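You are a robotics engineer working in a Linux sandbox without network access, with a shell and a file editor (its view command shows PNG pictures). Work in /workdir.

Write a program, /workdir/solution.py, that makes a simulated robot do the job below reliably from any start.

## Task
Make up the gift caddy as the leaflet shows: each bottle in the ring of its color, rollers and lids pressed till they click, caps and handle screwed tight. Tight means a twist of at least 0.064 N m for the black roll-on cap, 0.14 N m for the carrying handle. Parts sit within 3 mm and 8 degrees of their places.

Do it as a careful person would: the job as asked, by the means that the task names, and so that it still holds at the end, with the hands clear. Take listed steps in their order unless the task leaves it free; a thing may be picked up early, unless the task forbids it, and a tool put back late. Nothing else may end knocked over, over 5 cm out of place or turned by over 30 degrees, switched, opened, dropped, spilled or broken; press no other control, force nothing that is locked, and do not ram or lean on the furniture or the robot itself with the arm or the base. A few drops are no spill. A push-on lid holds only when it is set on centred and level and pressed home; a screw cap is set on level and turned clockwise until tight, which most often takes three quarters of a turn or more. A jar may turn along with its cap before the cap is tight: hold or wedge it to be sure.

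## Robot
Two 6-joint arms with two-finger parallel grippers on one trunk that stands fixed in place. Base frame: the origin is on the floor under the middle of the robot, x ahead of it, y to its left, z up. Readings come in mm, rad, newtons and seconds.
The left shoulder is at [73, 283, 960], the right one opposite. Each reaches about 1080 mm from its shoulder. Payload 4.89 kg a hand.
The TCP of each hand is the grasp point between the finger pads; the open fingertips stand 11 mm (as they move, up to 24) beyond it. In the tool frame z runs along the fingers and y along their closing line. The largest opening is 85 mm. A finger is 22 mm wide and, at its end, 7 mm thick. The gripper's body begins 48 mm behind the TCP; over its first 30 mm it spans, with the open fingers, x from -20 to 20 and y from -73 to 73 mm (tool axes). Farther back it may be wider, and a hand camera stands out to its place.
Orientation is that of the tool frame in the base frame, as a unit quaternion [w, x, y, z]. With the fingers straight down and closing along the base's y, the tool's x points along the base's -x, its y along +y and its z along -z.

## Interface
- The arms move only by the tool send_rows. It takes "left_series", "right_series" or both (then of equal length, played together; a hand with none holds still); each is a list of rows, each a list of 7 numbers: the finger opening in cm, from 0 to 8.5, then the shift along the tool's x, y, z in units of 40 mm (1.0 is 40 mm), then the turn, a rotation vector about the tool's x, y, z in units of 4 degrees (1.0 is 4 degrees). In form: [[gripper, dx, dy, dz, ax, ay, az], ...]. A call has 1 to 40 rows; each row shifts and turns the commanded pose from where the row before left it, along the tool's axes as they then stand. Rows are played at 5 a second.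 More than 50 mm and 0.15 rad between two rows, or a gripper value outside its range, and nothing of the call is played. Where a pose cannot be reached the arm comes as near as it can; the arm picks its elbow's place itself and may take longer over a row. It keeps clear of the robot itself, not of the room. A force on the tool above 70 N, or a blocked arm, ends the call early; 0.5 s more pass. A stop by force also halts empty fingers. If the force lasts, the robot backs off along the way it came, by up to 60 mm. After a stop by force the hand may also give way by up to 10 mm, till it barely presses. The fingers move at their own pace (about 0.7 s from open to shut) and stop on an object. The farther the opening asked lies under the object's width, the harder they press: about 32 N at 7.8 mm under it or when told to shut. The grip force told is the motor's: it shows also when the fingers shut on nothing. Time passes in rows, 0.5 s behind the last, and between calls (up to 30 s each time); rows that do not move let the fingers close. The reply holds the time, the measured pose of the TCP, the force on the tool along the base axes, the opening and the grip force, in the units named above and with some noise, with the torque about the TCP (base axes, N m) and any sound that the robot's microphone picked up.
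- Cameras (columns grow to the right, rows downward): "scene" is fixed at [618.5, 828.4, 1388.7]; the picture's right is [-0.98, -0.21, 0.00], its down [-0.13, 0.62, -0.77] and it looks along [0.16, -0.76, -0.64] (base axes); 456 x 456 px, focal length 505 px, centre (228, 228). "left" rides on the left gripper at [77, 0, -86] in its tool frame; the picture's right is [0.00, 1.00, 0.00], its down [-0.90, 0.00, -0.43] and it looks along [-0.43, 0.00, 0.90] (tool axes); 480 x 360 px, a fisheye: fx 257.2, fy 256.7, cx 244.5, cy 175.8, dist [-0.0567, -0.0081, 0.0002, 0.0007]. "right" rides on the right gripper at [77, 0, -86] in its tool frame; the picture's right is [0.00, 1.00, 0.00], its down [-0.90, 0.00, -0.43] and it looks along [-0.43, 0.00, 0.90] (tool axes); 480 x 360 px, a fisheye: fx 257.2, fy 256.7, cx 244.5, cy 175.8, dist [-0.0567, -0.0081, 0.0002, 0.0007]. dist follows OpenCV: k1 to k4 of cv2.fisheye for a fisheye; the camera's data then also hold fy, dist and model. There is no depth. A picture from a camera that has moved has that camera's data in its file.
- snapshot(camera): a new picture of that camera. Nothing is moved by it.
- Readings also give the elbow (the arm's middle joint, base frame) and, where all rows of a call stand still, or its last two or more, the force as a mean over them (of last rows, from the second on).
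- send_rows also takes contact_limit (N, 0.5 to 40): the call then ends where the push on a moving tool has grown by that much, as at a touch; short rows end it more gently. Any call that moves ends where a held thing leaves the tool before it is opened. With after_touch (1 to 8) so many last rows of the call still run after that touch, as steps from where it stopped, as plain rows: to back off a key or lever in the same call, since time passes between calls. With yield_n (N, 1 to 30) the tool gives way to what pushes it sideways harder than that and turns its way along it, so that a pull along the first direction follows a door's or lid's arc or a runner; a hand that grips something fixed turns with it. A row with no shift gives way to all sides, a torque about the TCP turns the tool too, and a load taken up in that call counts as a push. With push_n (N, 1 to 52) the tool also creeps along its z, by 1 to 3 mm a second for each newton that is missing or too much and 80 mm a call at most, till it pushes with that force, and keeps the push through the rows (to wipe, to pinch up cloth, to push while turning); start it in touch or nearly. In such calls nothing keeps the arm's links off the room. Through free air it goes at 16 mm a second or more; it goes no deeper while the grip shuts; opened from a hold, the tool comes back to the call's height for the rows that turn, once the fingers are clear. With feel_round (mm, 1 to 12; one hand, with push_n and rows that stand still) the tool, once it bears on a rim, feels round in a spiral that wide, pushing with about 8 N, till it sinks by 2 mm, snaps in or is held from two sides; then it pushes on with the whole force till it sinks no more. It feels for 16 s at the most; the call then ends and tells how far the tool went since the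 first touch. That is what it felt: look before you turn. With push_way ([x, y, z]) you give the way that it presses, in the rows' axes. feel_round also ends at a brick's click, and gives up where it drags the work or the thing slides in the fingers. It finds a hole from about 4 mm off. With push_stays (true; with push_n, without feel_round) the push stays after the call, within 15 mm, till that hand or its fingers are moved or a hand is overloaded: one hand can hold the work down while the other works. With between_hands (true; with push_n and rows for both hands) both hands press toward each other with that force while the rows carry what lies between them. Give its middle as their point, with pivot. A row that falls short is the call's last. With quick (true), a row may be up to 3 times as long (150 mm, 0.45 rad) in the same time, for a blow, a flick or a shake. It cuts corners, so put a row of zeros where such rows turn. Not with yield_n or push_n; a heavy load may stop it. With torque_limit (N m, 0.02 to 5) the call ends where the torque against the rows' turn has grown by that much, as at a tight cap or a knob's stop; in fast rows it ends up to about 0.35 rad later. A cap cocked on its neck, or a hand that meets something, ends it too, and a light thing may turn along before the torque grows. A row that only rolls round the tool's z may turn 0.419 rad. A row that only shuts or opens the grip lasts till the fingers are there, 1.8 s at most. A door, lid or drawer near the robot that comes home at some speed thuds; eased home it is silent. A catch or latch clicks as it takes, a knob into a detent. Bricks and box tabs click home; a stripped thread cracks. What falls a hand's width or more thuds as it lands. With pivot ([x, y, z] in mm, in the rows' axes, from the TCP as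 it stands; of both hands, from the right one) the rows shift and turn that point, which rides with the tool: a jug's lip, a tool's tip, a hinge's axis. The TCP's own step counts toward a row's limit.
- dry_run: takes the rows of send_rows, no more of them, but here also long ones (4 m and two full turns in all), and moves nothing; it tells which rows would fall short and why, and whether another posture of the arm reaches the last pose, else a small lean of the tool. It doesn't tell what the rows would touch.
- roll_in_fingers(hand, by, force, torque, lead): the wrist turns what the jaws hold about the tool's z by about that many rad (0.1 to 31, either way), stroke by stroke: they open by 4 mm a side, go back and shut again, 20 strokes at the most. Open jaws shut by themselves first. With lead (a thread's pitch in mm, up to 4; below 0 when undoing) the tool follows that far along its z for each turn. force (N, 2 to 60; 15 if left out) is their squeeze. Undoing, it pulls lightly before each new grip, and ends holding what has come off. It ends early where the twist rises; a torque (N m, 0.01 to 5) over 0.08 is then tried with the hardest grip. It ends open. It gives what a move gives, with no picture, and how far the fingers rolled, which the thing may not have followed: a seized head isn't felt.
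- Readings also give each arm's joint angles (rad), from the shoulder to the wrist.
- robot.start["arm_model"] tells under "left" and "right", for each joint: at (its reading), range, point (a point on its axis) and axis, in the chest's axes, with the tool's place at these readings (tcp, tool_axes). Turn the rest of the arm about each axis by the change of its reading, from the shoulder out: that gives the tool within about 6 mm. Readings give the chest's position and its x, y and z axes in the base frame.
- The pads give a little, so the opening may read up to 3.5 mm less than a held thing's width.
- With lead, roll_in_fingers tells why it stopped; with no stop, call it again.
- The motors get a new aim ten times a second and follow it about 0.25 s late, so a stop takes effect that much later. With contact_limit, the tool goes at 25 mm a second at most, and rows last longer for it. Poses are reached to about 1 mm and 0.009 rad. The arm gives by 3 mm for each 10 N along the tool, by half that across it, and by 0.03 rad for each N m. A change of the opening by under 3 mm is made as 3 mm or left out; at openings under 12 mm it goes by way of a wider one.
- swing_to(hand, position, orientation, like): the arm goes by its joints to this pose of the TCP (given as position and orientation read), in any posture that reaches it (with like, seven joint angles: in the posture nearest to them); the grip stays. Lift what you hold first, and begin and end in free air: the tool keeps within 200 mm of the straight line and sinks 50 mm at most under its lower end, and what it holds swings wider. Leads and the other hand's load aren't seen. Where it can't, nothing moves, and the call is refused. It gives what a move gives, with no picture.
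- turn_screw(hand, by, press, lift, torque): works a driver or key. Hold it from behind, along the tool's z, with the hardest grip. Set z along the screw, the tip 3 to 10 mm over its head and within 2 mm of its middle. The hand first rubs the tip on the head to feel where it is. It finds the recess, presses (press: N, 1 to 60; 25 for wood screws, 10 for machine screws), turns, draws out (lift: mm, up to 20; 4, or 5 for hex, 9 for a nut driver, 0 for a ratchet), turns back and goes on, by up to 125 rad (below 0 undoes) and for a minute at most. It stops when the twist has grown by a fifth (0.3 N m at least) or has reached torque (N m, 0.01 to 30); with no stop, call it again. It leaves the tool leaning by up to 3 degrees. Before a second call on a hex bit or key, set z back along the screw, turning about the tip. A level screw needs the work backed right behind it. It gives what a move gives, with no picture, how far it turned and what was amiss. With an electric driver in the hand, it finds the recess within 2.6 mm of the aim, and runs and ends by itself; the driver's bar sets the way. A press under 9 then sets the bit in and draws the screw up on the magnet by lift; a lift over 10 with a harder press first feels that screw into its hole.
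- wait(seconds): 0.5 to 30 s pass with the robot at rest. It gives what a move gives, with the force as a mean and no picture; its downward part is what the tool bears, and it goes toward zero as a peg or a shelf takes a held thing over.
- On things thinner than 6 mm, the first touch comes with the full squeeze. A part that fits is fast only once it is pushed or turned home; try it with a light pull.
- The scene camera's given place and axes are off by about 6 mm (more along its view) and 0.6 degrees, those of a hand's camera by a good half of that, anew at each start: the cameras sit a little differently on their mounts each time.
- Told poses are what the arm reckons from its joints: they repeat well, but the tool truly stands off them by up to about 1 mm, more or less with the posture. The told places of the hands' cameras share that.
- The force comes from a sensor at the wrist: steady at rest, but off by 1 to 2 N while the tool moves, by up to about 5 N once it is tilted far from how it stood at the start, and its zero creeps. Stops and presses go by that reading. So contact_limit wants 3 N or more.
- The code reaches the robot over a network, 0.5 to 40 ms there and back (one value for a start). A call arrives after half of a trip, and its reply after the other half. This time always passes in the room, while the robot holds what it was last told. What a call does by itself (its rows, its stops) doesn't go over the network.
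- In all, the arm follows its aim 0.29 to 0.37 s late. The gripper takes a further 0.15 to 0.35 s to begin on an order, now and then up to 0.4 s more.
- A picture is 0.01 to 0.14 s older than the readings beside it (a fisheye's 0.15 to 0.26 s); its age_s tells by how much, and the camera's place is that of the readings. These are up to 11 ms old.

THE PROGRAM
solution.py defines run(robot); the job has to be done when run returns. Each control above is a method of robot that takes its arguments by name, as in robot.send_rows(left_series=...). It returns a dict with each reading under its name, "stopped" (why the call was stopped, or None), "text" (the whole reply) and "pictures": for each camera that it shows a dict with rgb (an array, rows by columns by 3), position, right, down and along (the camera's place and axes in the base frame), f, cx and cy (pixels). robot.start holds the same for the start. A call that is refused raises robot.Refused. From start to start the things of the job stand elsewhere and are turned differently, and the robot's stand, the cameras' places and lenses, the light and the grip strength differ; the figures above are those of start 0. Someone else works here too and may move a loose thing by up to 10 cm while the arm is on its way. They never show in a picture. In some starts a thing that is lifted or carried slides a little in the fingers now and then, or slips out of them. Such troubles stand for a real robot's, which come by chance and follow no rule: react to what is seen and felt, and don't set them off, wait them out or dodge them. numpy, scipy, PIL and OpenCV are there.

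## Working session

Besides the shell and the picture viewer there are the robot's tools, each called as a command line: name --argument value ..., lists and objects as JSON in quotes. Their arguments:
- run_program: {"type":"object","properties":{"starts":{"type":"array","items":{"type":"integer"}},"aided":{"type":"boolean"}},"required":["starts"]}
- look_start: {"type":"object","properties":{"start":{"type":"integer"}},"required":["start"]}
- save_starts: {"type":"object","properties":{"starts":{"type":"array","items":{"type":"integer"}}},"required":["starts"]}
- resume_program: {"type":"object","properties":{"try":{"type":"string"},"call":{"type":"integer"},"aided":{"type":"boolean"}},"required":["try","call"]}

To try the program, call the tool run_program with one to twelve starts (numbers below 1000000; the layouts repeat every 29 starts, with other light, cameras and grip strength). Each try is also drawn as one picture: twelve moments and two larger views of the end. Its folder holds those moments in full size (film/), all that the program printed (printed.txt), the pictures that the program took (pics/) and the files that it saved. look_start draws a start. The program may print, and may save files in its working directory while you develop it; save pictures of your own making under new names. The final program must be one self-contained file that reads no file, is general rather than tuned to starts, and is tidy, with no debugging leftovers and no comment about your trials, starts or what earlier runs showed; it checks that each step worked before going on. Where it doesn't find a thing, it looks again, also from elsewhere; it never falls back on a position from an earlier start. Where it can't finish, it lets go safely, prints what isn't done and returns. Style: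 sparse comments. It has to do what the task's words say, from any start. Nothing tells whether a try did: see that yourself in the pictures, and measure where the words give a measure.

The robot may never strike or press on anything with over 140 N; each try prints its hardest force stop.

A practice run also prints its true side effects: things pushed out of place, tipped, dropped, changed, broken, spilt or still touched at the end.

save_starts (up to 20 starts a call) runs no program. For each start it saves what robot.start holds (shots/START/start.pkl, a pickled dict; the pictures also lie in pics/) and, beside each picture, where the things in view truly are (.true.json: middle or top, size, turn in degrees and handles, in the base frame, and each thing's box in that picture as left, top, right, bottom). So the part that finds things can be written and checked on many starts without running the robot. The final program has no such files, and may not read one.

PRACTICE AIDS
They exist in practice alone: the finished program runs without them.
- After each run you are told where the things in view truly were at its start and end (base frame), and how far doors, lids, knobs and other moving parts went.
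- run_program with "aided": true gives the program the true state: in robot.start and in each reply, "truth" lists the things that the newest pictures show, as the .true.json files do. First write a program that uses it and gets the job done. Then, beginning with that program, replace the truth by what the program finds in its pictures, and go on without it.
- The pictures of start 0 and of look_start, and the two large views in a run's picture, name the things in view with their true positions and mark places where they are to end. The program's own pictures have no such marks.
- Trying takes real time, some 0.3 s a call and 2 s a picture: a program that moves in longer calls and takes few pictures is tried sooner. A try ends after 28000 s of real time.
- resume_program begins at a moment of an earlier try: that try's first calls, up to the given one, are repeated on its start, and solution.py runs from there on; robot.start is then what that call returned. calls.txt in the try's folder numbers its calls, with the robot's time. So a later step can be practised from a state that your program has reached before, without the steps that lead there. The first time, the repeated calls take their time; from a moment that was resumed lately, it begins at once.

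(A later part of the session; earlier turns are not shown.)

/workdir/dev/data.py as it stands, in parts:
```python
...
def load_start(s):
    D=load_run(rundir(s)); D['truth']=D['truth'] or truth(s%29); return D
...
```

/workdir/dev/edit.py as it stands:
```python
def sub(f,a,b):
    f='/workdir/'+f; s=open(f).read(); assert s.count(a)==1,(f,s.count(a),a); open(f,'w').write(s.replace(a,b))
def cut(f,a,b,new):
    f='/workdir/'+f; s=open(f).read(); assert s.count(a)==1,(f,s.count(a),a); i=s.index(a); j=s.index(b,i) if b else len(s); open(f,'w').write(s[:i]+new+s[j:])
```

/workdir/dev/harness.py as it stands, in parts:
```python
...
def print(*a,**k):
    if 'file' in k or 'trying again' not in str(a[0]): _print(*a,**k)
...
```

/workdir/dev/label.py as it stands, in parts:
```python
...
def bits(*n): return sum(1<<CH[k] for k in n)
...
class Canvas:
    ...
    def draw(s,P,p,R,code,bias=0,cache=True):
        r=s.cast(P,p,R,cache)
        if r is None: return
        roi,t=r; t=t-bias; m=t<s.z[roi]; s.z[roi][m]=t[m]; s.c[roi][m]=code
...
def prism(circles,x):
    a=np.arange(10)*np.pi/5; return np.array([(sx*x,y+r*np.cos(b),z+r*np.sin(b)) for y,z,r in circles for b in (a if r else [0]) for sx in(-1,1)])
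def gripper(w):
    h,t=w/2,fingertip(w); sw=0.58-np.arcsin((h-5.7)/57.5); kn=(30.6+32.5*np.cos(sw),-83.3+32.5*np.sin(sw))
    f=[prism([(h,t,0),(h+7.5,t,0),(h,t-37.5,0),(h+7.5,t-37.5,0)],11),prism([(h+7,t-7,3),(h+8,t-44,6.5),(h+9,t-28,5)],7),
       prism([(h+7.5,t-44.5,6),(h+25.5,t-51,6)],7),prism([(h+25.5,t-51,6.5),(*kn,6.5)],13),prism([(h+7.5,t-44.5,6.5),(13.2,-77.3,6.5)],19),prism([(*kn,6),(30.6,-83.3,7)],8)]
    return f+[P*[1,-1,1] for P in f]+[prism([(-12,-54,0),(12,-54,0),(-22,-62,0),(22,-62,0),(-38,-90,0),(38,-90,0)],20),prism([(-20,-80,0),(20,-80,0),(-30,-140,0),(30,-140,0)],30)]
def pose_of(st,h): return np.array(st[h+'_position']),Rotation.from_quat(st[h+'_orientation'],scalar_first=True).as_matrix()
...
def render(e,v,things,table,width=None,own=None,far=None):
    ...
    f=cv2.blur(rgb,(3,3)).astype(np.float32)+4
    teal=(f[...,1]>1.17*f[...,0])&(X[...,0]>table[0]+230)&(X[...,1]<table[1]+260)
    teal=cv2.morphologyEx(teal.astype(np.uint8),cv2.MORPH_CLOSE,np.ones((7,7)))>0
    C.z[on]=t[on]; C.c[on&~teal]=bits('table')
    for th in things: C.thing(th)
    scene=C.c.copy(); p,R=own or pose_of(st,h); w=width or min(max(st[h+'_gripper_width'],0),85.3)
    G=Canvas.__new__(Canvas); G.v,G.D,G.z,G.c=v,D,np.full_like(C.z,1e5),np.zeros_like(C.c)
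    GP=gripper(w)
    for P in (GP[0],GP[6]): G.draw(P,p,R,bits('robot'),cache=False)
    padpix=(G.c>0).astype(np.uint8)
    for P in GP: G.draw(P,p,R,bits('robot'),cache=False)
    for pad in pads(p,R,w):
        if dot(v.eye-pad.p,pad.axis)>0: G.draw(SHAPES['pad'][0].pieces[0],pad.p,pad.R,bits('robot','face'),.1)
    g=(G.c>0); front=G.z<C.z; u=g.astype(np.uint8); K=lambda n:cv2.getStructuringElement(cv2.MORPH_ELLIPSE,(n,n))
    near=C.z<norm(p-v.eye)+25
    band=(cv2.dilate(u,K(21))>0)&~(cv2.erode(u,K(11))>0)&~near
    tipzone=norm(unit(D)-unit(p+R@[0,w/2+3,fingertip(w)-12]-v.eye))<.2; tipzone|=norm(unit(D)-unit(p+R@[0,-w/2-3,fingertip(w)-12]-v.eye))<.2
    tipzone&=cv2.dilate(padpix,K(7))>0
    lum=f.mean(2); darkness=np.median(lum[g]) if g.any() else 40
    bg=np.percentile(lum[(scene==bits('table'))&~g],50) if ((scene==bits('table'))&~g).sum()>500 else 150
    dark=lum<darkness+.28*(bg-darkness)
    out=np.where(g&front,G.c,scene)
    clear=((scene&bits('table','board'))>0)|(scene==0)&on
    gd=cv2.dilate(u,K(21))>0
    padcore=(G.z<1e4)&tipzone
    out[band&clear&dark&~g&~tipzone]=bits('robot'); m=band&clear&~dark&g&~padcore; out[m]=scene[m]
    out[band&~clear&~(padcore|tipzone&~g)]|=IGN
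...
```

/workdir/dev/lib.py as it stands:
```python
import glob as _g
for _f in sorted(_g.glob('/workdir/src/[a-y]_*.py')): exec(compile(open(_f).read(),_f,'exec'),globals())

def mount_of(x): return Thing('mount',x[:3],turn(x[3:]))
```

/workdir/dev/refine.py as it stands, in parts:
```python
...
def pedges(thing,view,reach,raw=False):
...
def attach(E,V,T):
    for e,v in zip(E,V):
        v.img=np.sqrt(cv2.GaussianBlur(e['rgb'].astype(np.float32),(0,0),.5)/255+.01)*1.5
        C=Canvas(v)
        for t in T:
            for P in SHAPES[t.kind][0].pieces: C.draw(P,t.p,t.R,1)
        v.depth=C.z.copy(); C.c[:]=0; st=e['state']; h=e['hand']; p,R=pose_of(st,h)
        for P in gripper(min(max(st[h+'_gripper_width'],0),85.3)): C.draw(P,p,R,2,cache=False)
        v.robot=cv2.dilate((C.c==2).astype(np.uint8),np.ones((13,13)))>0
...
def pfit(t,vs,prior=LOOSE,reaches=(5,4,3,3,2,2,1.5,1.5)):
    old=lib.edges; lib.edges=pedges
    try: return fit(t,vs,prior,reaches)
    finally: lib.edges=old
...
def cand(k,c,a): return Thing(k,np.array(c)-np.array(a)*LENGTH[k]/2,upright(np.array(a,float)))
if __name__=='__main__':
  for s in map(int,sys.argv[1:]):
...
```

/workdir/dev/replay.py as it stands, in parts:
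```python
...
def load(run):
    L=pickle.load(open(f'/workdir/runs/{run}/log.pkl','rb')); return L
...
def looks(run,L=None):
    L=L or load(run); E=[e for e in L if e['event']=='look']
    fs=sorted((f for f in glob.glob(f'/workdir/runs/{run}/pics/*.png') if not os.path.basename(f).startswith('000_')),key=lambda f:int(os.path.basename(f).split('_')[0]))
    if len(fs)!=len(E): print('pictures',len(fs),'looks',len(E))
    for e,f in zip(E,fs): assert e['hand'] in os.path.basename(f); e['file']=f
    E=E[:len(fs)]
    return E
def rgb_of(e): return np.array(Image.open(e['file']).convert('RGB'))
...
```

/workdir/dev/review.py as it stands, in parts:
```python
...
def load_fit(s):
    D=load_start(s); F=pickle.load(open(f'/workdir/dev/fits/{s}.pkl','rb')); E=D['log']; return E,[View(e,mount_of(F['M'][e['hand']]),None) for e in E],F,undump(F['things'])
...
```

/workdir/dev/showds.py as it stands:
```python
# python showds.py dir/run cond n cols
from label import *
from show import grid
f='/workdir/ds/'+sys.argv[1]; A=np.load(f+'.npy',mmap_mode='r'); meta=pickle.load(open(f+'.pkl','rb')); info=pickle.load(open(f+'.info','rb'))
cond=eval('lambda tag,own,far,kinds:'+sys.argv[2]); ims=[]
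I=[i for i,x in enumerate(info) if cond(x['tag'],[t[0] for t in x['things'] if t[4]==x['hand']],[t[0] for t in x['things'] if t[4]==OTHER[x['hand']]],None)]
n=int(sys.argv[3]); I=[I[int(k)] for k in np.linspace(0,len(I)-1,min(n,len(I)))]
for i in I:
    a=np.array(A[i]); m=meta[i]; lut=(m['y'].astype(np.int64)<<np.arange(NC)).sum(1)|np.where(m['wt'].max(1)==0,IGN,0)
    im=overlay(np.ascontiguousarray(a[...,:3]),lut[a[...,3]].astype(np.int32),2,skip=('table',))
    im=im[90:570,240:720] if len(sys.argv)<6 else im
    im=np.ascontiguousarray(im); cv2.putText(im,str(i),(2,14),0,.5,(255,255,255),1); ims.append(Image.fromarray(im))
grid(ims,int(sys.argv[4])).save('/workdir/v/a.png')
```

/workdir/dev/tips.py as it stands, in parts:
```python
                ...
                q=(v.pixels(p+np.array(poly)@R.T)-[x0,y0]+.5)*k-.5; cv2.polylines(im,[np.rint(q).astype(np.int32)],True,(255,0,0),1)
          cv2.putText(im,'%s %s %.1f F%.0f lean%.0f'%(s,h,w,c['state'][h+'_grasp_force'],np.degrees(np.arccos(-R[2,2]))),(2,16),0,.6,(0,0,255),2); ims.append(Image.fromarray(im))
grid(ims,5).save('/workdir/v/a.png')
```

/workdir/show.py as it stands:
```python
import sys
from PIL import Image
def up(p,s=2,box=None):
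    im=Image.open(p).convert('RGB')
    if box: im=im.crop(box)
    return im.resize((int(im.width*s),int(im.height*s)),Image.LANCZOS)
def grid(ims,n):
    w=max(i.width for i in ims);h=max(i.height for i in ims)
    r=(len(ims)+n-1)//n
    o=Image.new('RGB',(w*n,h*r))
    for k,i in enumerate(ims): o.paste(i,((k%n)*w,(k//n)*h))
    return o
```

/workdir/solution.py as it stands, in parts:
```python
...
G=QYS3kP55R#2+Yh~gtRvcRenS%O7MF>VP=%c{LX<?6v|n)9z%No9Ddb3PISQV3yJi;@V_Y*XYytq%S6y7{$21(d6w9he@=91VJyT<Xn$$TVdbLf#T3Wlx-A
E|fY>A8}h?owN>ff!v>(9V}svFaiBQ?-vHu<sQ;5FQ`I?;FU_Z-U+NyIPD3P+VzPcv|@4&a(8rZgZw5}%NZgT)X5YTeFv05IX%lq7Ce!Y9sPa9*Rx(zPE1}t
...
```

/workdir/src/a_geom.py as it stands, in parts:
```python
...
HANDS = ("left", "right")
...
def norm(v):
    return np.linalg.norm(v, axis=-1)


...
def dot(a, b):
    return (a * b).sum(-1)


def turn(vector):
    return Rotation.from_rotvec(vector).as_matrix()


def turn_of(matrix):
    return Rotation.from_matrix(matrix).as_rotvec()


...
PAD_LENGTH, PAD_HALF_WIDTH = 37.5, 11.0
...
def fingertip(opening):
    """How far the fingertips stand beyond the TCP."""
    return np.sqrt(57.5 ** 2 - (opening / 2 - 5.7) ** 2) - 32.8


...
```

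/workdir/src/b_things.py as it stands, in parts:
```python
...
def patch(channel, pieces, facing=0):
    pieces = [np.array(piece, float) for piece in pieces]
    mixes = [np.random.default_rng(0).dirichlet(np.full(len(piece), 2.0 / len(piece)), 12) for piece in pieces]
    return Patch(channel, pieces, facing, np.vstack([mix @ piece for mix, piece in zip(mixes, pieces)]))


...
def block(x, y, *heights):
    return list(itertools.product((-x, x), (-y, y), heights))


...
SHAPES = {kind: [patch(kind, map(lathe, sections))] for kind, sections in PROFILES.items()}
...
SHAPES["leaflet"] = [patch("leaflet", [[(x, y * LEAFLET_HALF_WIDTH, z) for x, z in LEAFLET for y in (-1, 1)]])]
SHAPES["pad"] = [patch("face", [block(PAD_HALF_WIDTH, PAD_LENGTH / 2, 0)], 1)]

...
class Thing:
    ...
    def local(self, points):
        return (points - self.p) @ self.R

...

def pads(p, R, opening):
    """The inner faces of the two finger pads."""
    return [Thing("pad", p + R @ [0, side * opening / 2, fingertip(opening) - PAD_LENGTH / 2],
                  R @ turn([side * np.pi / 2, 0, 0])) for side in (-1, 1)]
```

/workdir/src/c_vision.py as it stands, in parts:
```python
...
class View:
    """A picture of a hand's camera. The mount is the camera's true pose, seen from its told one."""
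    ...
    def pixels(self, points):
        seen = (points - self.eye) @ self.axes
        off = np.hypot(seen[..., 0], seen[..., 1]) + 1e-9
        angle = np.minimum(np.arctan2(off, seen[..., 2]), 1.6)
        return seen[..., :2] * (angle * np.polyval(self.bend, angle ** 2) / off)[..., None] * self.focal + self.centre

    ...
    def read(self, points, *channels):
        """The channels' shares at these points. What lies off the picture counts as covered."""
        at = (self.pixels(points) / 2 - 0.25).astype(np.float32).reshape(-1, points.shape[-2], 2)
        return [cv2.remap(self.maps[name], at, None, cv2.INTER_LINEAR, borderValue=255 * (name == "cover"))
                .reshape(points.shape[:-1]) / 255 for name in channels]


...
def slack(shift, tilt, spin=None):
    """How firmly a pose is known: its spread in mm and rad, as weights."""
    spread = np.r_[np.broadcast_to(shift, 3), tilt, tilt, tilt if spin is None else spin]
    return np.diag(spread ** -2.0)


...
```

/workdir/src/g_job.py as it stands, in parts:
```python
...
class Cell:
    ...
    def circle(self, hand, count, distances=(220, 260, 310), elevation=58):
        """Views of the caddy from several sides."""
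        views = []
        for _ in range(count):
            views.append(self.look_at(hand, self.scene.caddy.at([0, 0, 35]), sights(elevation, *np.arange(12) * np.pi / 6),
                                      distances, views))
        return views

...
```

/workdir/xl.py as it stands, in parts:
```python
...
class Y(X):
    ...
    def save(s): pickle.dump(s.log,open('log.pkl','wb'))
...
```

View /workdir/v/a.png

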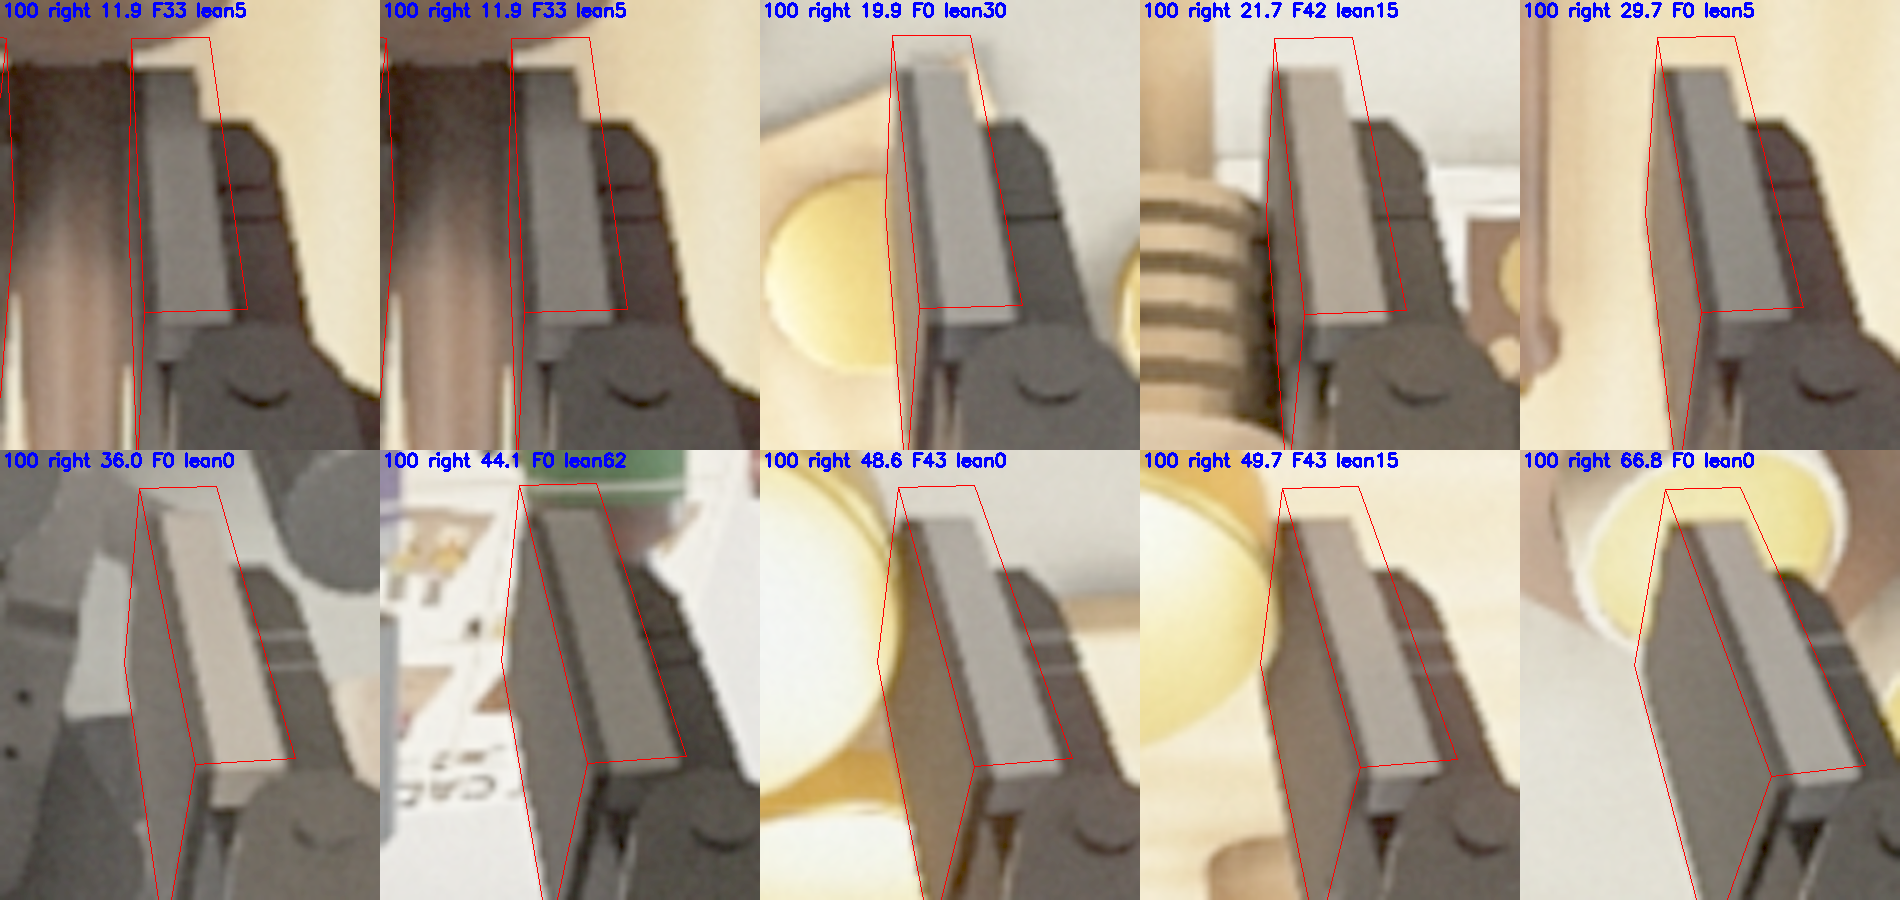

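```bash
cd /workdir/runs && for r in 90 91 94 100; do grep -A12 -- "-- lid" 024_start$r/log.txt | grep "press" | tail -7 | cut -c1-130; echo; done; cat ../dev/cal0.py | head -40
```

```text
1743.5    #1059 press l [859.9, 64.1, 812.3] F [0.86, -0.8, 2.55] Tz -0.04 w 0.0  
1744.9    #1060 press l [860.2, 64.0, 812.1] F [0.13, -0.54, 8.01] Tz -0.04 w 0.0  
1746.4    #1061 press l [860.2, 64.1, 811.9] F [-0.91, -0.13, 11.83] Tz -0.04 w 0.0  
1747.9    #1062 press l [860.3, 64.2, 811.7] F [-1.05, -0.73, 16.77] Tz -0.05 w 0.0  
1749.4    #1063 press l [860.6, 64.0, 810.6] F [-2.43, 0.7, 20.79] Tz -0.04 w 0.0 snap 
1750.8    #1064 press l [860.6, 64.1, 810.5] F [-1.35, 0.31, 25.39] Tz -0.05 w 0.0  
1752.9    #1065 press l [860.0, 64.0, 843.2] F [0.92, -0.48, 0.44] Tz -0.05 w 0.0  

1662.0    #1000 press r [869.6, -84.4, 813.2] F [0.86, 0.74, -0.75] Tz 0.01 w 0.0  
1663.5    #1001 press r [869.6, -84.2, 812.0] F [0.22, 0.79, 2.49] Tz 0.01 w 0.0  
1664.9    #1002 press r [870.1, -84.1, 811.8] F [-0.59, 0.53, 7.31] Tz 0.02 w 0.0  
1666.4    #1003 press r [870.3, -84.0, 811.5] F [-0.63, -0.57, 12.21] Tz 0.01 w 0.0  
1667.8    #1004 press r [870.2, -84.1, 811.3] F [-0.03, 0.5, 15.91] Tz 0.01 w 0.0  
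1669.3    #1005 press r [870.0, -84.3, 810.5] F [-1.28, 0.04, 19.69] Tz 0.02 w 0.0 snap 
1671.4    #1006 press r [869.7, -84.6, 841.8] F [0.66, 0.57, -1.46] Tz -0.01 w 0.0  

1640.5    #994 press l [873.6, 61.9, 812.3] F [-0.02, -0.64, 1.76] Tz 0.03 w 0.0  
1642.0    #995 press l [873.8, 61.9, 812.1] F [-0.69, -0.34, 7.06] Tz 0.03 w 0.0  
1643.4    #996 press l [873.6, 61.7, 811.9] F [0.06, 0.66, 10.69] Tz 0.04 w 0.0  
1644.9    #997 press l [873.8, 61.9, 811.7] F [-0.99, -0.69, 15.46] Tz 0.03 w 0.0  
1646.4    #998 press l [873.8, 62.0, 810.5] F [-2.1, 1.72, 19.34] Tz 0.02 w 0.0 snap 
1647.8    #999 press l [873.8, 62.0, 810.4] F [-2.81, 2.18, 24.24] Tz 0.03 w 0.0  
1649.9    #1000 press l [873.3, 62.0, 843.0] F [0.01, -0.71, -0.12] Tz 0.01 w 0.0  

1603.6    #970 press l [856.5, 103.7, 814.6] F [-0.5, 0.7, -0.23] Tz 0.01 w 0.0  
1605.1    #971 press l [856.6, 103.6, 812.4] F [0.15, 0.47, 2.18] Tz -0.01 w 0.0  
1606.5    #972 press l [856.8, 103.4, 812.2] F [-0.51, 0.72, 7.33] Tz -0.01 w 0.0  
1608.0    #973 press l [856.8, 103.6, 812.0] F [-0.18, 0.22, 12.26] Tz -0.01 w 0.0  
1609.4    #974 press l [857.2, 103.2, 811.8] F [-1.72, 0.69, 16.16] Tz -0.01 w 0.0  
1610.9    #975 press l [857.0, 103.4, 810.7] F [-3.44, 0.75, 19.87] Tz -0.02 w 0.0 snap 
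1612.9    #976 press l [856.4, 103.4, 843.0] F [0.0, 1.08, -0.68] Tz -0.04 w 0.0  

from data import *
from cam import *
from a_geom import turn
from scipy.optimize import least_squares
from scipy.ndimage import map_coordinates,gaussian_filter1d
F=np.array([[-84,46],[-28,46],[28,46],[84,46],[0,0],[92,-3],[-72,-46],[0,-46],[72,-46]],float); RAD=[13.6]*4+[4.3,5.7]+[22.6]*3
def world(c,F): a=c[2];return np.c_[c[0]+F[:,0]*np.cos(a)-F[:,1]*np.sin(a),c[1]+F[:,0]*np.sin(a)+F[:,1]*np.cos(a),np.full(len(F),c[3])]
out={}
for s in range(58,86):
    D=load_start(s); t=D['truth'][0]; L=[d for d in D['log'] if d['tag']=='caddy' or True]
    x=np.r_[t['centre'][:2],np.radians(t['yaw'])*100,764.8,np.zeros(12)]; x0=x.copy()
    def cams(x):
        o=[]
        for d in L:
            c=Cam(d);k=4+(0 if d['hand']=='left' else 6); c.p=c.p+c.R@x[k:k+3];c.R=c.R@turn(x[k+3:k+6]/200);o.append(c)
        return o
    for rnd in range(2):
        obs=[]
        for i,cam in enumerate(cams(x)):
            g=np.log(cam.rgb.astype(float).mean(2)+20)
            for j,P in enumerate(world([x[0],x[1],x[2]/100,x[3]],F)):
                if j==5 or (rnd==0 and j==4) or np.linalg.norm(P-cam.p)>380: continue
                P=P.copy();ok=True
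                for it,w in enumerate((7,4,2.5,1.5) if rnd==0 else (2,1.5)):
                    a=np.arange(48)/48*2*np.pi; n=np.c_[np.cos(a),np.sin(a),0*a]; r=np.arange(max(RAD[j]-w-1,.5),RAD[j]+w+1,.1)
                    uv=cam.proj(P+n[:,None]*r[None,:,None])
                    if uv[...,0].min()<3 or uv[...,0].max()>476 or uv[...,1].min()<3 or uv[...,1].max()>350: ok=False;break
                    v=gaussian_filter1d(map_coordinates(g,[uv[...,1],uv[...,0]],order=1),4,axis=1,order=1); k=v[:,8:-8].argmax(1)+8; rr=r[k]
                    A=np.c_[n[:,:2],np.ones(48)];W=np.ones(48)
                    for _ in range(8): q=np.linalg.lstsq(A*W[:,None],rr*W,rcond=None)[0]; e=rr-A@q; W=1/np.sqrt(1+(e/.3)**2)
                    P[:2]+=q[:2]
                if ok and np.percentile(abs(e),85)<.45 and abs(q[2]-RAD[j])<1: obs.append((i,j,cam.proj(P)))
        def res(x):
            C=cams(x);W=world([x[0],x[1],x[2]/100,x[3]],F)
            return np.r_[np.concatenate([C[i].proj(W[j])-uv for i,j,uv in obs]),x[4:16]*.1,(x[3]-764.8)*1.0]
        r=least_squares(res,x,loss='soft_l1',f_scale=.5); x=r.x
    print(s,len(obs),np.round(x[:4]-x0[:4],1),np.round(x[4:16],1),'rms %.2f'%np.sqrt(np.mean(r.fun[:2*len(obs)]**2)),flush=True); out[s]=x
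pickle.dump(out,open('/workdir/dev/cal0.pkl','wb'))
```

```bash
cd /workdir/dev && export OPENBLAS_NUM_THREADS=1 && cat data.py review.py | head -50; python - <<'E'
from refine import *
from show import grid
cal=pickle.load(open('cal0.pkl','rb')); ims=[]
for s in (58,60,62,64,66):
    D=load_start(s)
    for h in HANDS:
        c=[d for d in D['log'] if d['hand']==h][0]; k=4+6*(h=='right'); x=cal[s]
        v=View(c,Thing('mount',x[k:k+3],turn(x[k+3:k+6]/200)),None); rgb=c['rgb']; w=c['state'][h+'_gripper_width']; p,R=pose_of(c['state'],h)
        uv=v.pixels(p+R@[0,w/2,fingertip(w)]).astype(int); k=5; x0,y0=uv[0]-25,uv[1]-25
        im=cv2.resize(rgb[y0:y0+90,x0:x0+76],None,fx=k,fy=k,interpolation=cv2.INTER_CUBIC); im=(np.sqrt(im/255)*255).astype(np.uint8)
        for sd in(-1,1):
            t=fingertip(w); a=w/2*sd; b=(w/2+7.5)*sd
            for poly in([(11,a,t),(-11,a,t),(-11,a,t-37.5),(11,a,t-37.5)],[(11,a,t),(11,b,t),(11,b,t-37.5),(11,a,t-37.5)]):
                q=(v.pixels(p+np.array(poly)@R.T)-[x0,y0]+.5)*k-.5; cv2.polylines(im,[np.rint(q).astype(np.int32)],True,(255,0,0),1)
        cv2.putText(im,'%s %s %.1f'%(s,h,w),(2,16),0,.6,(0,0,255),2); ims.append(Image.fromarray(im))
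grid(ims,5).save('/workdir/v/a.png')
print(np.mean([x[4:] for x in cal.values()],0).round(2),np.std([x[4:] for x in cal.values()],0).round(2))
E
```

```text
import sys,pickle,glob,json,os,numpy as np,cv2
sys.path[:0]=['/workdir','/workdir/src','/workdir/dev']
from PIL import Image
def rundir(s): return glob.glob(f'/workdir/runs/01[567]_start{s}')[0]
def load_run(d):
    L=pickle.load(open(d+'/log.pkl','rb')); fs=sorted(glob.glob(d+'/pics/*.png')); fs=[f for f in fs if not os.path.basename(f).startswith('000_')]
    assert len(fs)==len(L['log']),(len(fs),len(L['log']))
    for e,f in zip(L['log'],fs):
        assert e['hand'] in os.path.basename(f); e['file']=f; e['rgb']=np.array(Image.open(f).convert('RGB'))
    return L
def truth(layout):
    out=[]
    for f in glob.glob(f'/workdir/shots/{layout}/pics/*.true.json')+glob.glob(f'/workdir/shots/{layout+29}/pics/*.true.json'):
        for t in json.load(open(f))['things']:
            if not any(o['name']==t['name'] and np.abs(np.subtract(o['centre'],t['centre'])).max()<3 for o in out): out.append(t)
    return sorted(out,key=lambda t:'caddy' not in t['name'])
def load_start(s):
    D=load_run(rundir(s)); D['truth']=D['truth'] or truth(s%29); return D
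def cal_cam(e,x):
    from cam import Cam; from a_geom import turn
    c=Cam(e);k=4+(0 if e['hand']=='left' else 6); c.p=c.p+c.R@x[k:k+3];c.R=c.R@turn(x[k+3:k+6]/200); return c
from label import *
from show import grid
def undump(L): return [Thing(*a) for a in L]
def crop(e,v,t,size=110,span=None,draw=True,label=''):
    span=span or (max(LENGTH[t.kind],2*RADIUS[t.kind])*.62+9)
    z=unit(t.middle-v.eye); x=unit(np.cross(v.axes[:,1],z)); y=np.cross(z,x); g=(np.arange(size)+.5-size/2)*2*span/size
    P=t.middle+g[None,:,None]*x+g[:,None,None]*y; im=cv2.remap(e['rgb'],v.pixels(P).astype(np.float32),None,cv2.INTER_CUBIC)
    im=np.ascontiguousarray((255*(im/255.)**.8).astype(np.uint8)); d=norm(t.middle-v.eye)
    for k,part in enumerate(SHAPES[t.kind] if draw else ()):
        if not shows(part,t.p,t.R,v.eye): continue
        Q=outline(t,part,v.eye)[0]-v.eye; uv=np.c_[Q@x,Q@y]/(Q@z)[:,None]*d*size/2/span+size/2-.5
        for u in np.rint(uv).astype(int):
            if 0<=u[0]<size-1 and 0<=u[1]<size-1: im[u[1],u[0]]={'face':(0,255,0),'hollow':(0,0,255),'colour':(255,255,0)}.get(part.channel,(255,0,0))
    cv2.putText(im,label,(1,9),0,.33,(255,255,255),1); return im
def seen_best(t,E,V,T,n=2):
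    out=[]
    for e,v in zip(E,V):
        u=v.pixels(t.middle)
        if not(40<u[0]<440 and 25<u[1]<215): continue
        d=norm(t.middle-v.eye); ray=unit(t.middle-v.eye)
        for o in T:
            if o is not t and o.kind in PARTS:
                for f in(.15,.5,.85):
                    c=o.at([0,0,LENGTH[o.kind]*f])-v.eye
                    if c@ray<norm(t.middle-v.eye) and norm(c-ray*(c@ray))<RADIUS[o.kind]+4: d+=60
        out.append((d,e,v))
    return [(e,v) for _,e,v in sorted(out,key=lambda a:a[0])[:n]]
def load_fit(s):
    D=load_start(s); F=pickle.load(open(f'/workdir/dev/fits/{s}.pkl','rb')); E=D['log']; return E,[View(e,mount_of(F['M'][e['hand']]),None) for e in E],F,undump(F['things'])
[ 0.69  0.22 -0.43 -0.32  0.36 -0.14  0.07  0.02 -0.14 -0.54  0.4   0.21] [2.37 2.58 4.64 1.45 0.72 0.8  1.77 1.88 4.3  0.9  1.   0.93]
```

View /workdir/v/a.png

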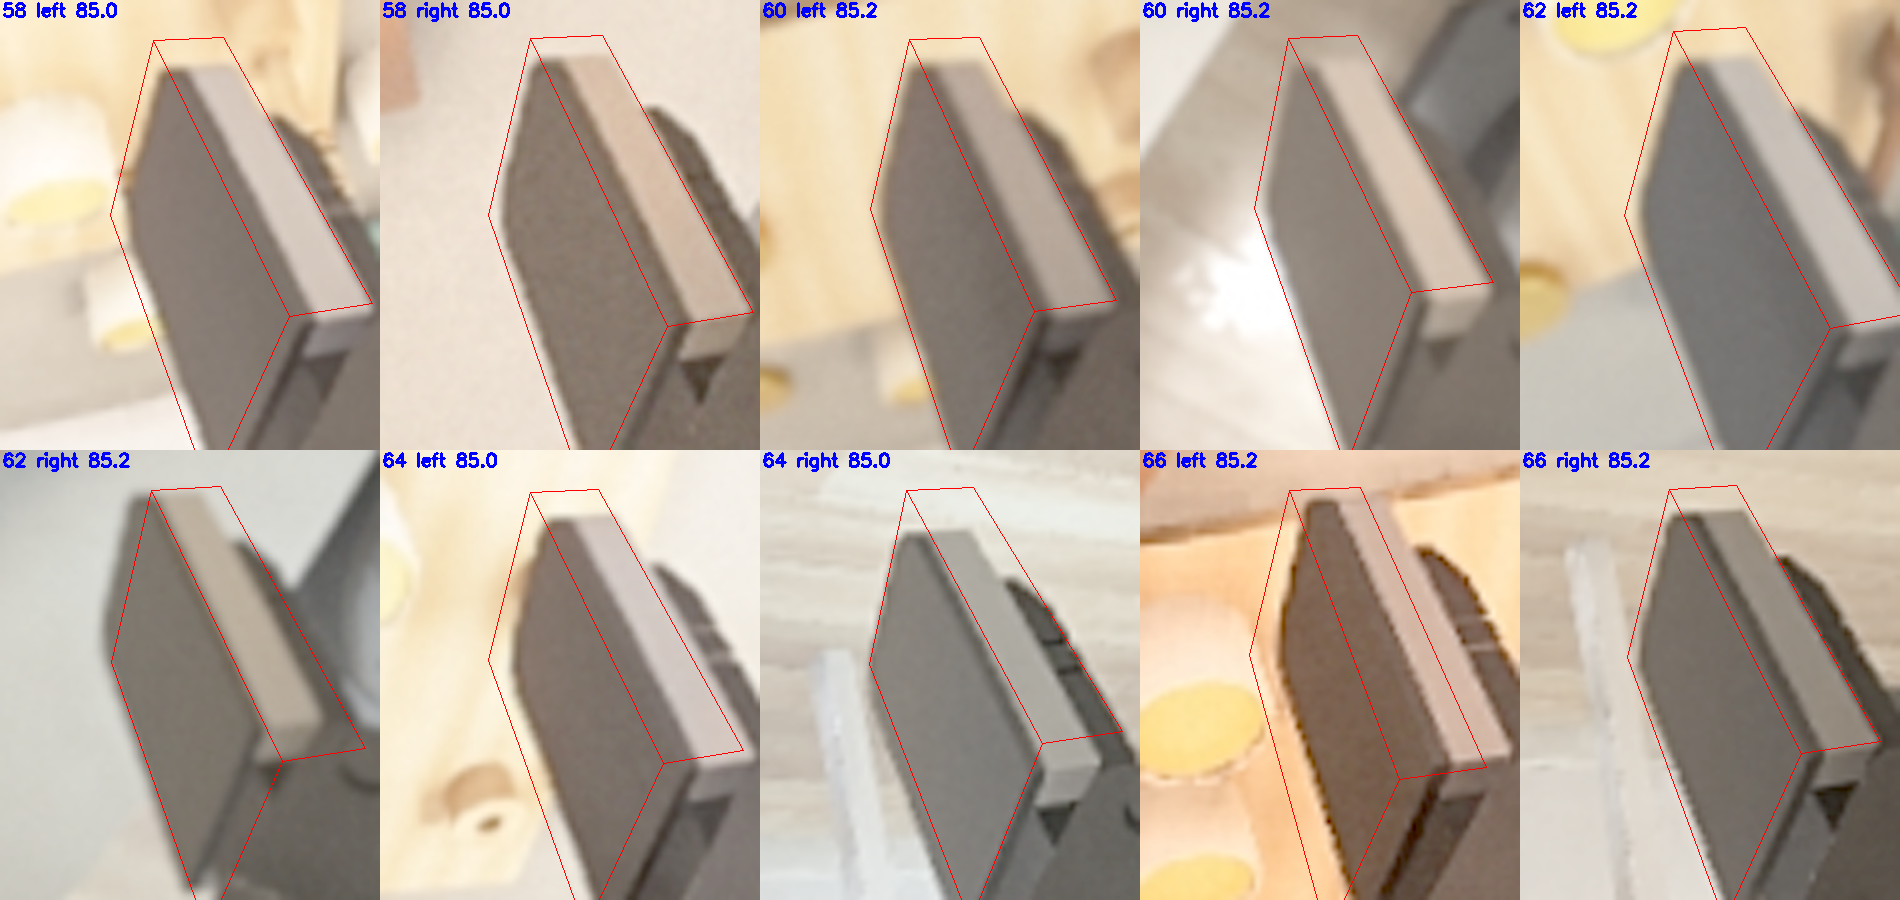

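```bash
cd /workdir/dev && export OPENBLAS_NUM_THREADS=1 && cat mk0.py mk1.py; cat > padfit.py <<'E'
from refine import *
from scipy.optimize import least_squares
from show import grid
def padshape(w,q):
    tw,bw,t0,ln,y0,th=q; t=fingertip(w)+t0
    return [np.array([(sx*x,sd*(w/2+y0+y),z) for sx in(-1,1) for x,z in((tw,t),(bw,t-ln)) for y in(0,th)]) for sd in(-1,1)]
def mean_view(E,mount):
    v=View(E[0],mount,None); rgbs=np.array([e['rgb'] if 'rgb' in e else replay.rgb_of(e) for e in E]); I=np.sqrt(rgbs/np.float32(255)+.01)*1.5
    v.img=cv2.GaussianBlur(I.mean(0),(0,0),.5); v.depth=np.full((360,480),1e5); v.robot=np.zeros((360,480),bool); return v
def tips(w,q,p,R):
    SHAPES['tips']=[patch('face',padshape(w,q))]; return Thing('tips',p,R)
if __name__=='__main__':
    import replay
    cal=pickle.load(open('cal0.pkl','rb')); S=[]
    for s in range(58,86):
        E,V,F,T=load_fit(s)
        for h in HANDS:
            I=[i for i,e in enumerate(E) if e['hand']==h and e['state'][h+'_gripper_width']>84]; v=mean_view([E[i] for i in I],V[I[0]].mount)
            S.append((v,np.mean([E[i]['state'][h+'_gripper_width'] for i in I]),*pose_of(E[I[0]]['state'],h)))
    for s in(89,90,91,92,93,94,95,96,97,98,100):
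        run='024_start%d'%s; L=replay.load(run); E=replay.looks(run,L); M=[e for e in L if e['event']=='survey'][0]['model']
        for h in HANDS:
            C=[e for e in E if e['hand']==h and abs(e['state'][h+'_gripper_width']-20)<.6][:24]
            S.append((mean_view(C,Thing('mount',*M['mounts'][h])),np.mean([e['state'][h+'_gripper_width'] for e in C]),*pose_of(C[0]['state'],h)))
    q=np.array([8.7,11,0,37.5,0,1.3]); T=[Thing('tips',p,R) for v,w,p,R in S]
    for it in range(5):
        H=np.diag([.1,10,1,1,.1,.1]); g=np.zeros(6); rms=[]
        for (v,w,p,R),t in zip(S,T):
            tips(w,q,p,R); pfit(t,[v],slack(1.5,.006),(5,4,3,2,2) if it==0 else (2,2))
            e=pedges(t,v,2); wt=e.found/(1+(e.miss/.7)**2)**2; rms.append(np.sqrt((wt*e.miss**2).sum()/wt.sum()))
            loc=t.local(e.points); n=e.normals@t.R; f=np.clip((fingertip(w)+q[2]-loc[:,2])/q[3],0,1); sx=np.sign(loc[:,0]); sy=np.sign(loc[:,1]); out=np.clip((abs(loc[:,1])-w/2-q[4])/q[5],0,1)
            J=np.c_[n[:,0]*sx*(1-f),n[:,0]*sx*f,n[:,2],-n[:,2]*f,n[:,1]*sy,n[:,1]*sy*out]/e.pixel[:,None]
            K=np.c_[e.normals,np.cross(e.points-t.p,e.normals)]/e.pixel[:,None]; Pr=slack(1,.004); d=np.r_[p-t.p,turn_of(R@t.R.T)]
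            A=np.linalg.inv(K.T*wt@K+Pr); B=J.T*wt@K; H+=J.T*wt@J-B@A@B.T; g+=J.T*wt@e.miss-B@A@(K.T*wt@e.miss+Pr@d)
        q=q+np.linalg.solve(H,g); D=np.array([np.r_[(t.p-p)@R,1000*turn_of(R.T@t.R)] for (v,w,p,R),t in zip(S,T)])
        print(q.round(2),np.mean(rms).round(3),D[:56].mean(0).round(2),D[:56].std(0).round(2),D[56:].mean(0).round(2),D[56:].std(0).round(2),flush=True)
    ims=[]
    for i in(0,5,11,20,33,56,59,62,70,75):
        v,w,p,R=S[i]; t=T[i]; tips(w,q,p,R); uv=v.pixels(p+R@[0,w/2,fingertip(w)]).astype(int); k=5; x0,y0=uv[0]-25,uv[1]-25
        im=np.ascontiguousarray(np.clip(cv2.resize(v.img[y0:y0+90,x0:x0+76],None,fx=k,fy=k,interpolation=cv2.INTER_CUBIC)*200,0,255).astype(np.uint8))
        for u in (v.pixels(pedges(t,v,2).points)-[x0,y0]+.5)*k-.5: cv2.circle(im,np.rint(u).astype(int),1,(255,0,0),-1)
        ims.append(Image.fromarray(im))
    grid(ims,5).save('/workdir/v/a.png')
E
python padfit.py
```

```text
from boot import *
for s in range(58+int(sys.argv[1]),86,2):
    if s==62: continue
    D=load_start(s); M,V=views0(s,D); a,tb=scene0(s,D); b,_=scene0(s,D,-1); items=[]
    for e,v in zip(D['log'],V):
        c=render(e,v,a,tb); c2=render(e,v,b,tb); c[c!=c2]|=IGN
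        if s!=84:
            C=Canvas(v); C.draw(np.array(block(200,330,0,330),float),np.array([tb[0]+560,tb[1]+643,740]),np.eye(3),1<<29); c|=C.c
        items.append((e['rgb'],c,(() if s in HAND else ('lid','handle','face'))+(() if s==84 else ('leaflet',)),(3 if s==84 else 1 if s in HAND else .5)))
    pack(f'/workdir/ds/a/{s}',items)
from review import *
for s in range(58+int(sys.argv[1]),86,2):
    E,V,F,T=load_fit(s); pack(f'/workdir/ds/a/{s}',[(e['rgb'],render(e,v,T,F['table']),(),1) for e,v in zip(E,V)])
[ 9.18 11.12 -0.25 37.19  0.12  1.32] 0.378 [ 0.43  0.07 -0.17  1.17 -0.62 -0.73] [0.46 0.26 0.37 4.42 1.01 3.56] [ 0.8  -0.03 -0.66  0.88  0.31  1.15] [1.21 0.29 1.18 1.37 0.39 1.92]
[ 9.81 11.15 -0.33 37.11  0.17  1.28] 0.35 [ 0.35  0.09 -0.06  1.25  0.12 -0.67] [0.49 0.27 0.43 5.38 1.69 4.81] [ 0.26 -0.03 -0.16  1.22  0.76  1.56] [1.43 0.3  1.39 1.83 0.48 2.77]
[10.38 11.11 -0.4  37.07  0.19  1.22] 0.31 [ 0.27  0.1  -0.01  1.37  1.23 -0.92] [0.52 0.3  0.44 5.65 2.05 5.85] [-0.08 -0.03  0.11  1.48  1.09  1.65] [1.53 0.3  1.45 1.94 0.56 3.15]
[10.71 11.08 -0.48 37.    0.2   1.19] 0.262 [ 0.25  0.11 -0.    1.13  1.93 -1.16] [0.54 0.32 0.45 5.03 2.1  6.56] [-0.13 -0.03  0.1   1.58  1.22  1.56] [1.55 0.3  1.43 1.92 0.61 3.23]
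[10.84 11.07 -0.56 36.92  0.21  1.17] 0.241 [ 0.24  0.11  0.    0.83  2.19 -1.3 ] [0.54 0.34 0.45 4.24 2.13 6.72] [-0.11 -0.03  0.05  1.6   1.26  1.47] [1.55 0.3  1.42 1.91 0.69 3.21]
```

View /workdir/v/a.png

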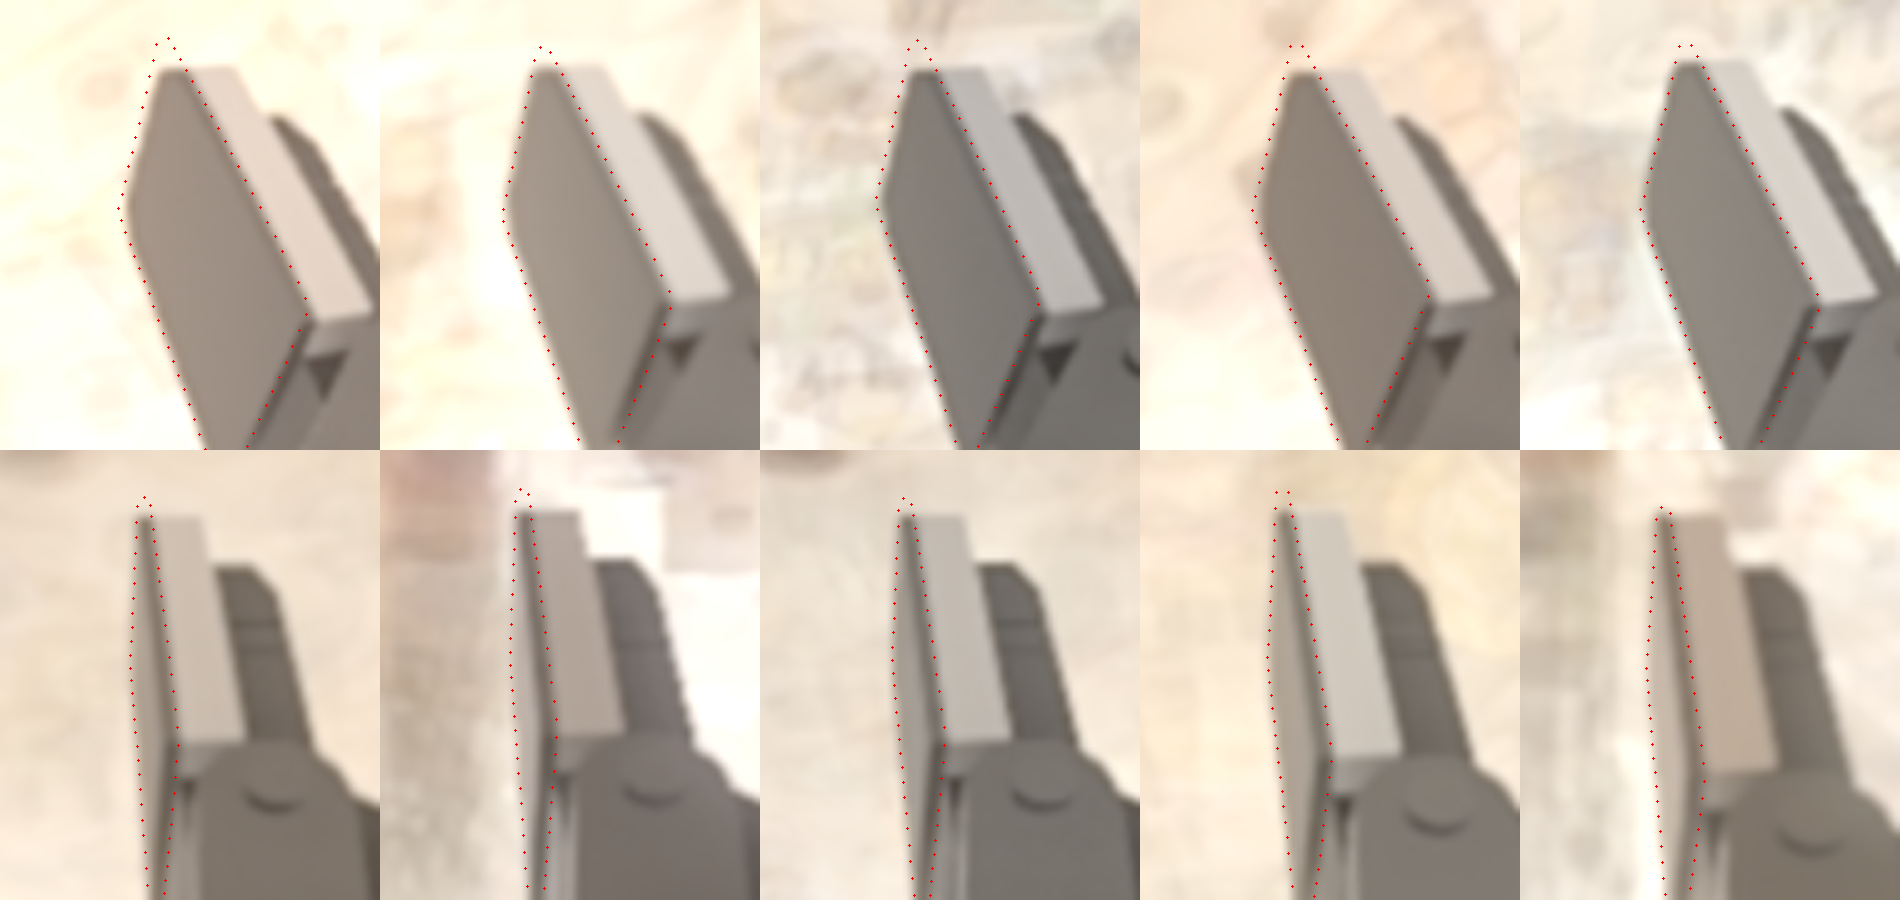

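```bash
cd /workdir/dev && export OPENBLAS_NUM_THREADS=1 && python - <<'E'
from edit import *
sub('src/b_things.py',"""SHAPES["pad"] = [patch("face", [block(PAD_HALF_WIDTH, PAD_LENGTH / 2, 0)], 1)]""","""PAD_OUTLINE = [(PAD_HALF_WIDTH, -PAD_LENGTH), (PAD_HALF_WIDTH, -5), (9.5, -1.9), (6, -0.5)]
SHAPES["pad"] = [patch("face", [[(side * x, y, z) for side in (-1, 1) for x, z in PAD_OUTLINE for y in (-0.6, 0.6)]])]""")
cut('src/b_things.py','def pads(','XXXX','') if 0 else None
s=open('/workdir/src/b_things.py').read(); i=s.index('def pads(')
s=s[:i]+'''def pads(p, R, opening):
    """The rubber faces of the two fingers."""
    return [Thing("pad", p + R @ [0, side * (opening / 2 + 0.8), fingertip(opening)], R) for side in (-1, 1)]
'''
open('/workdir/src/b_things.py','w').write(s)
sub('dev/label.py',"prism([(h,t,0),(h+7.5,t,0),(h,t-37.5,0),(h+7.5,t-37.5,0)],11)","np.array([(sx*x,h+y,t+z) for sx in(-1,1) for x,z in PAD_OUTLINE for y in(.3,7.3)])")
sub('dev/label.py',"for P in (GP[0],GP[6]):","for P in (GP[0],GP[6],GP[1],GP[7]):")
sub('dev/label.py',"        if dot(v.eye-pad.p,pad.axis)>0: G.draw(SHAPES['pad'][0].pieces[0],pad.p,pad.R,bits('robot','face'),.1)\n    g=","        G.draw(SHAPES['pad'][0].pieces[0],pad.p,pad.R,bits('robot','face'),.4)\n    g=")
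sub('dev/label.py',"        if dot(v.eye-pad.p,pad.axis)>0: G.draw(SHAPES['pad'][0].pieces[0],pad.p,pad.R,bits('robot','face'),.1)\n    go=","        G.draw(SHAPES['pad'][0].pieces[0],pad.p,pad.R,bits('robot','face'),.4)\n    go=")
sub('dev/label.py',"    tipzone&=cv2.dilate(padpix,K(7))>0\n","    tipzone&=~(cv2.dilate((g&(padpix==0)).astype(np.uint8),K(5))>0)|(abs(D@R[:,1].astype(np.float32)-dot(p-v.eye,R[:,1])/norm(p-v.eye))<(w/2+8)/120)\n")
E
cat lib.py; python mk2.py b 024_start90 2>/dev/null && python showds.py b/024_start90 "far" 8 4
```

```text
import glob as _g
for _f in sorted(_g.glob('/workdir/src/[a-y]_*.py')): exec(compile(open(_f).read(),_f,'exec'),globals())

def mount_of(x): return Thing('mount',x[:3],turn(x[3:]))
024_start90 190 pictures; shift rms [0.2  0.3  0.37] off 1 held b0.40 b0.51 b0.51 b0.36 b0.49 r0.46 r0.51 r0.41 r0.33 r0.29 r0.40 c0.46 c0.57 c0.56 c0.62 p0.62 p0.67 p0.56 l0.61 l0.60 l0.55 d0.49 h0.37 h0.49
59s
```

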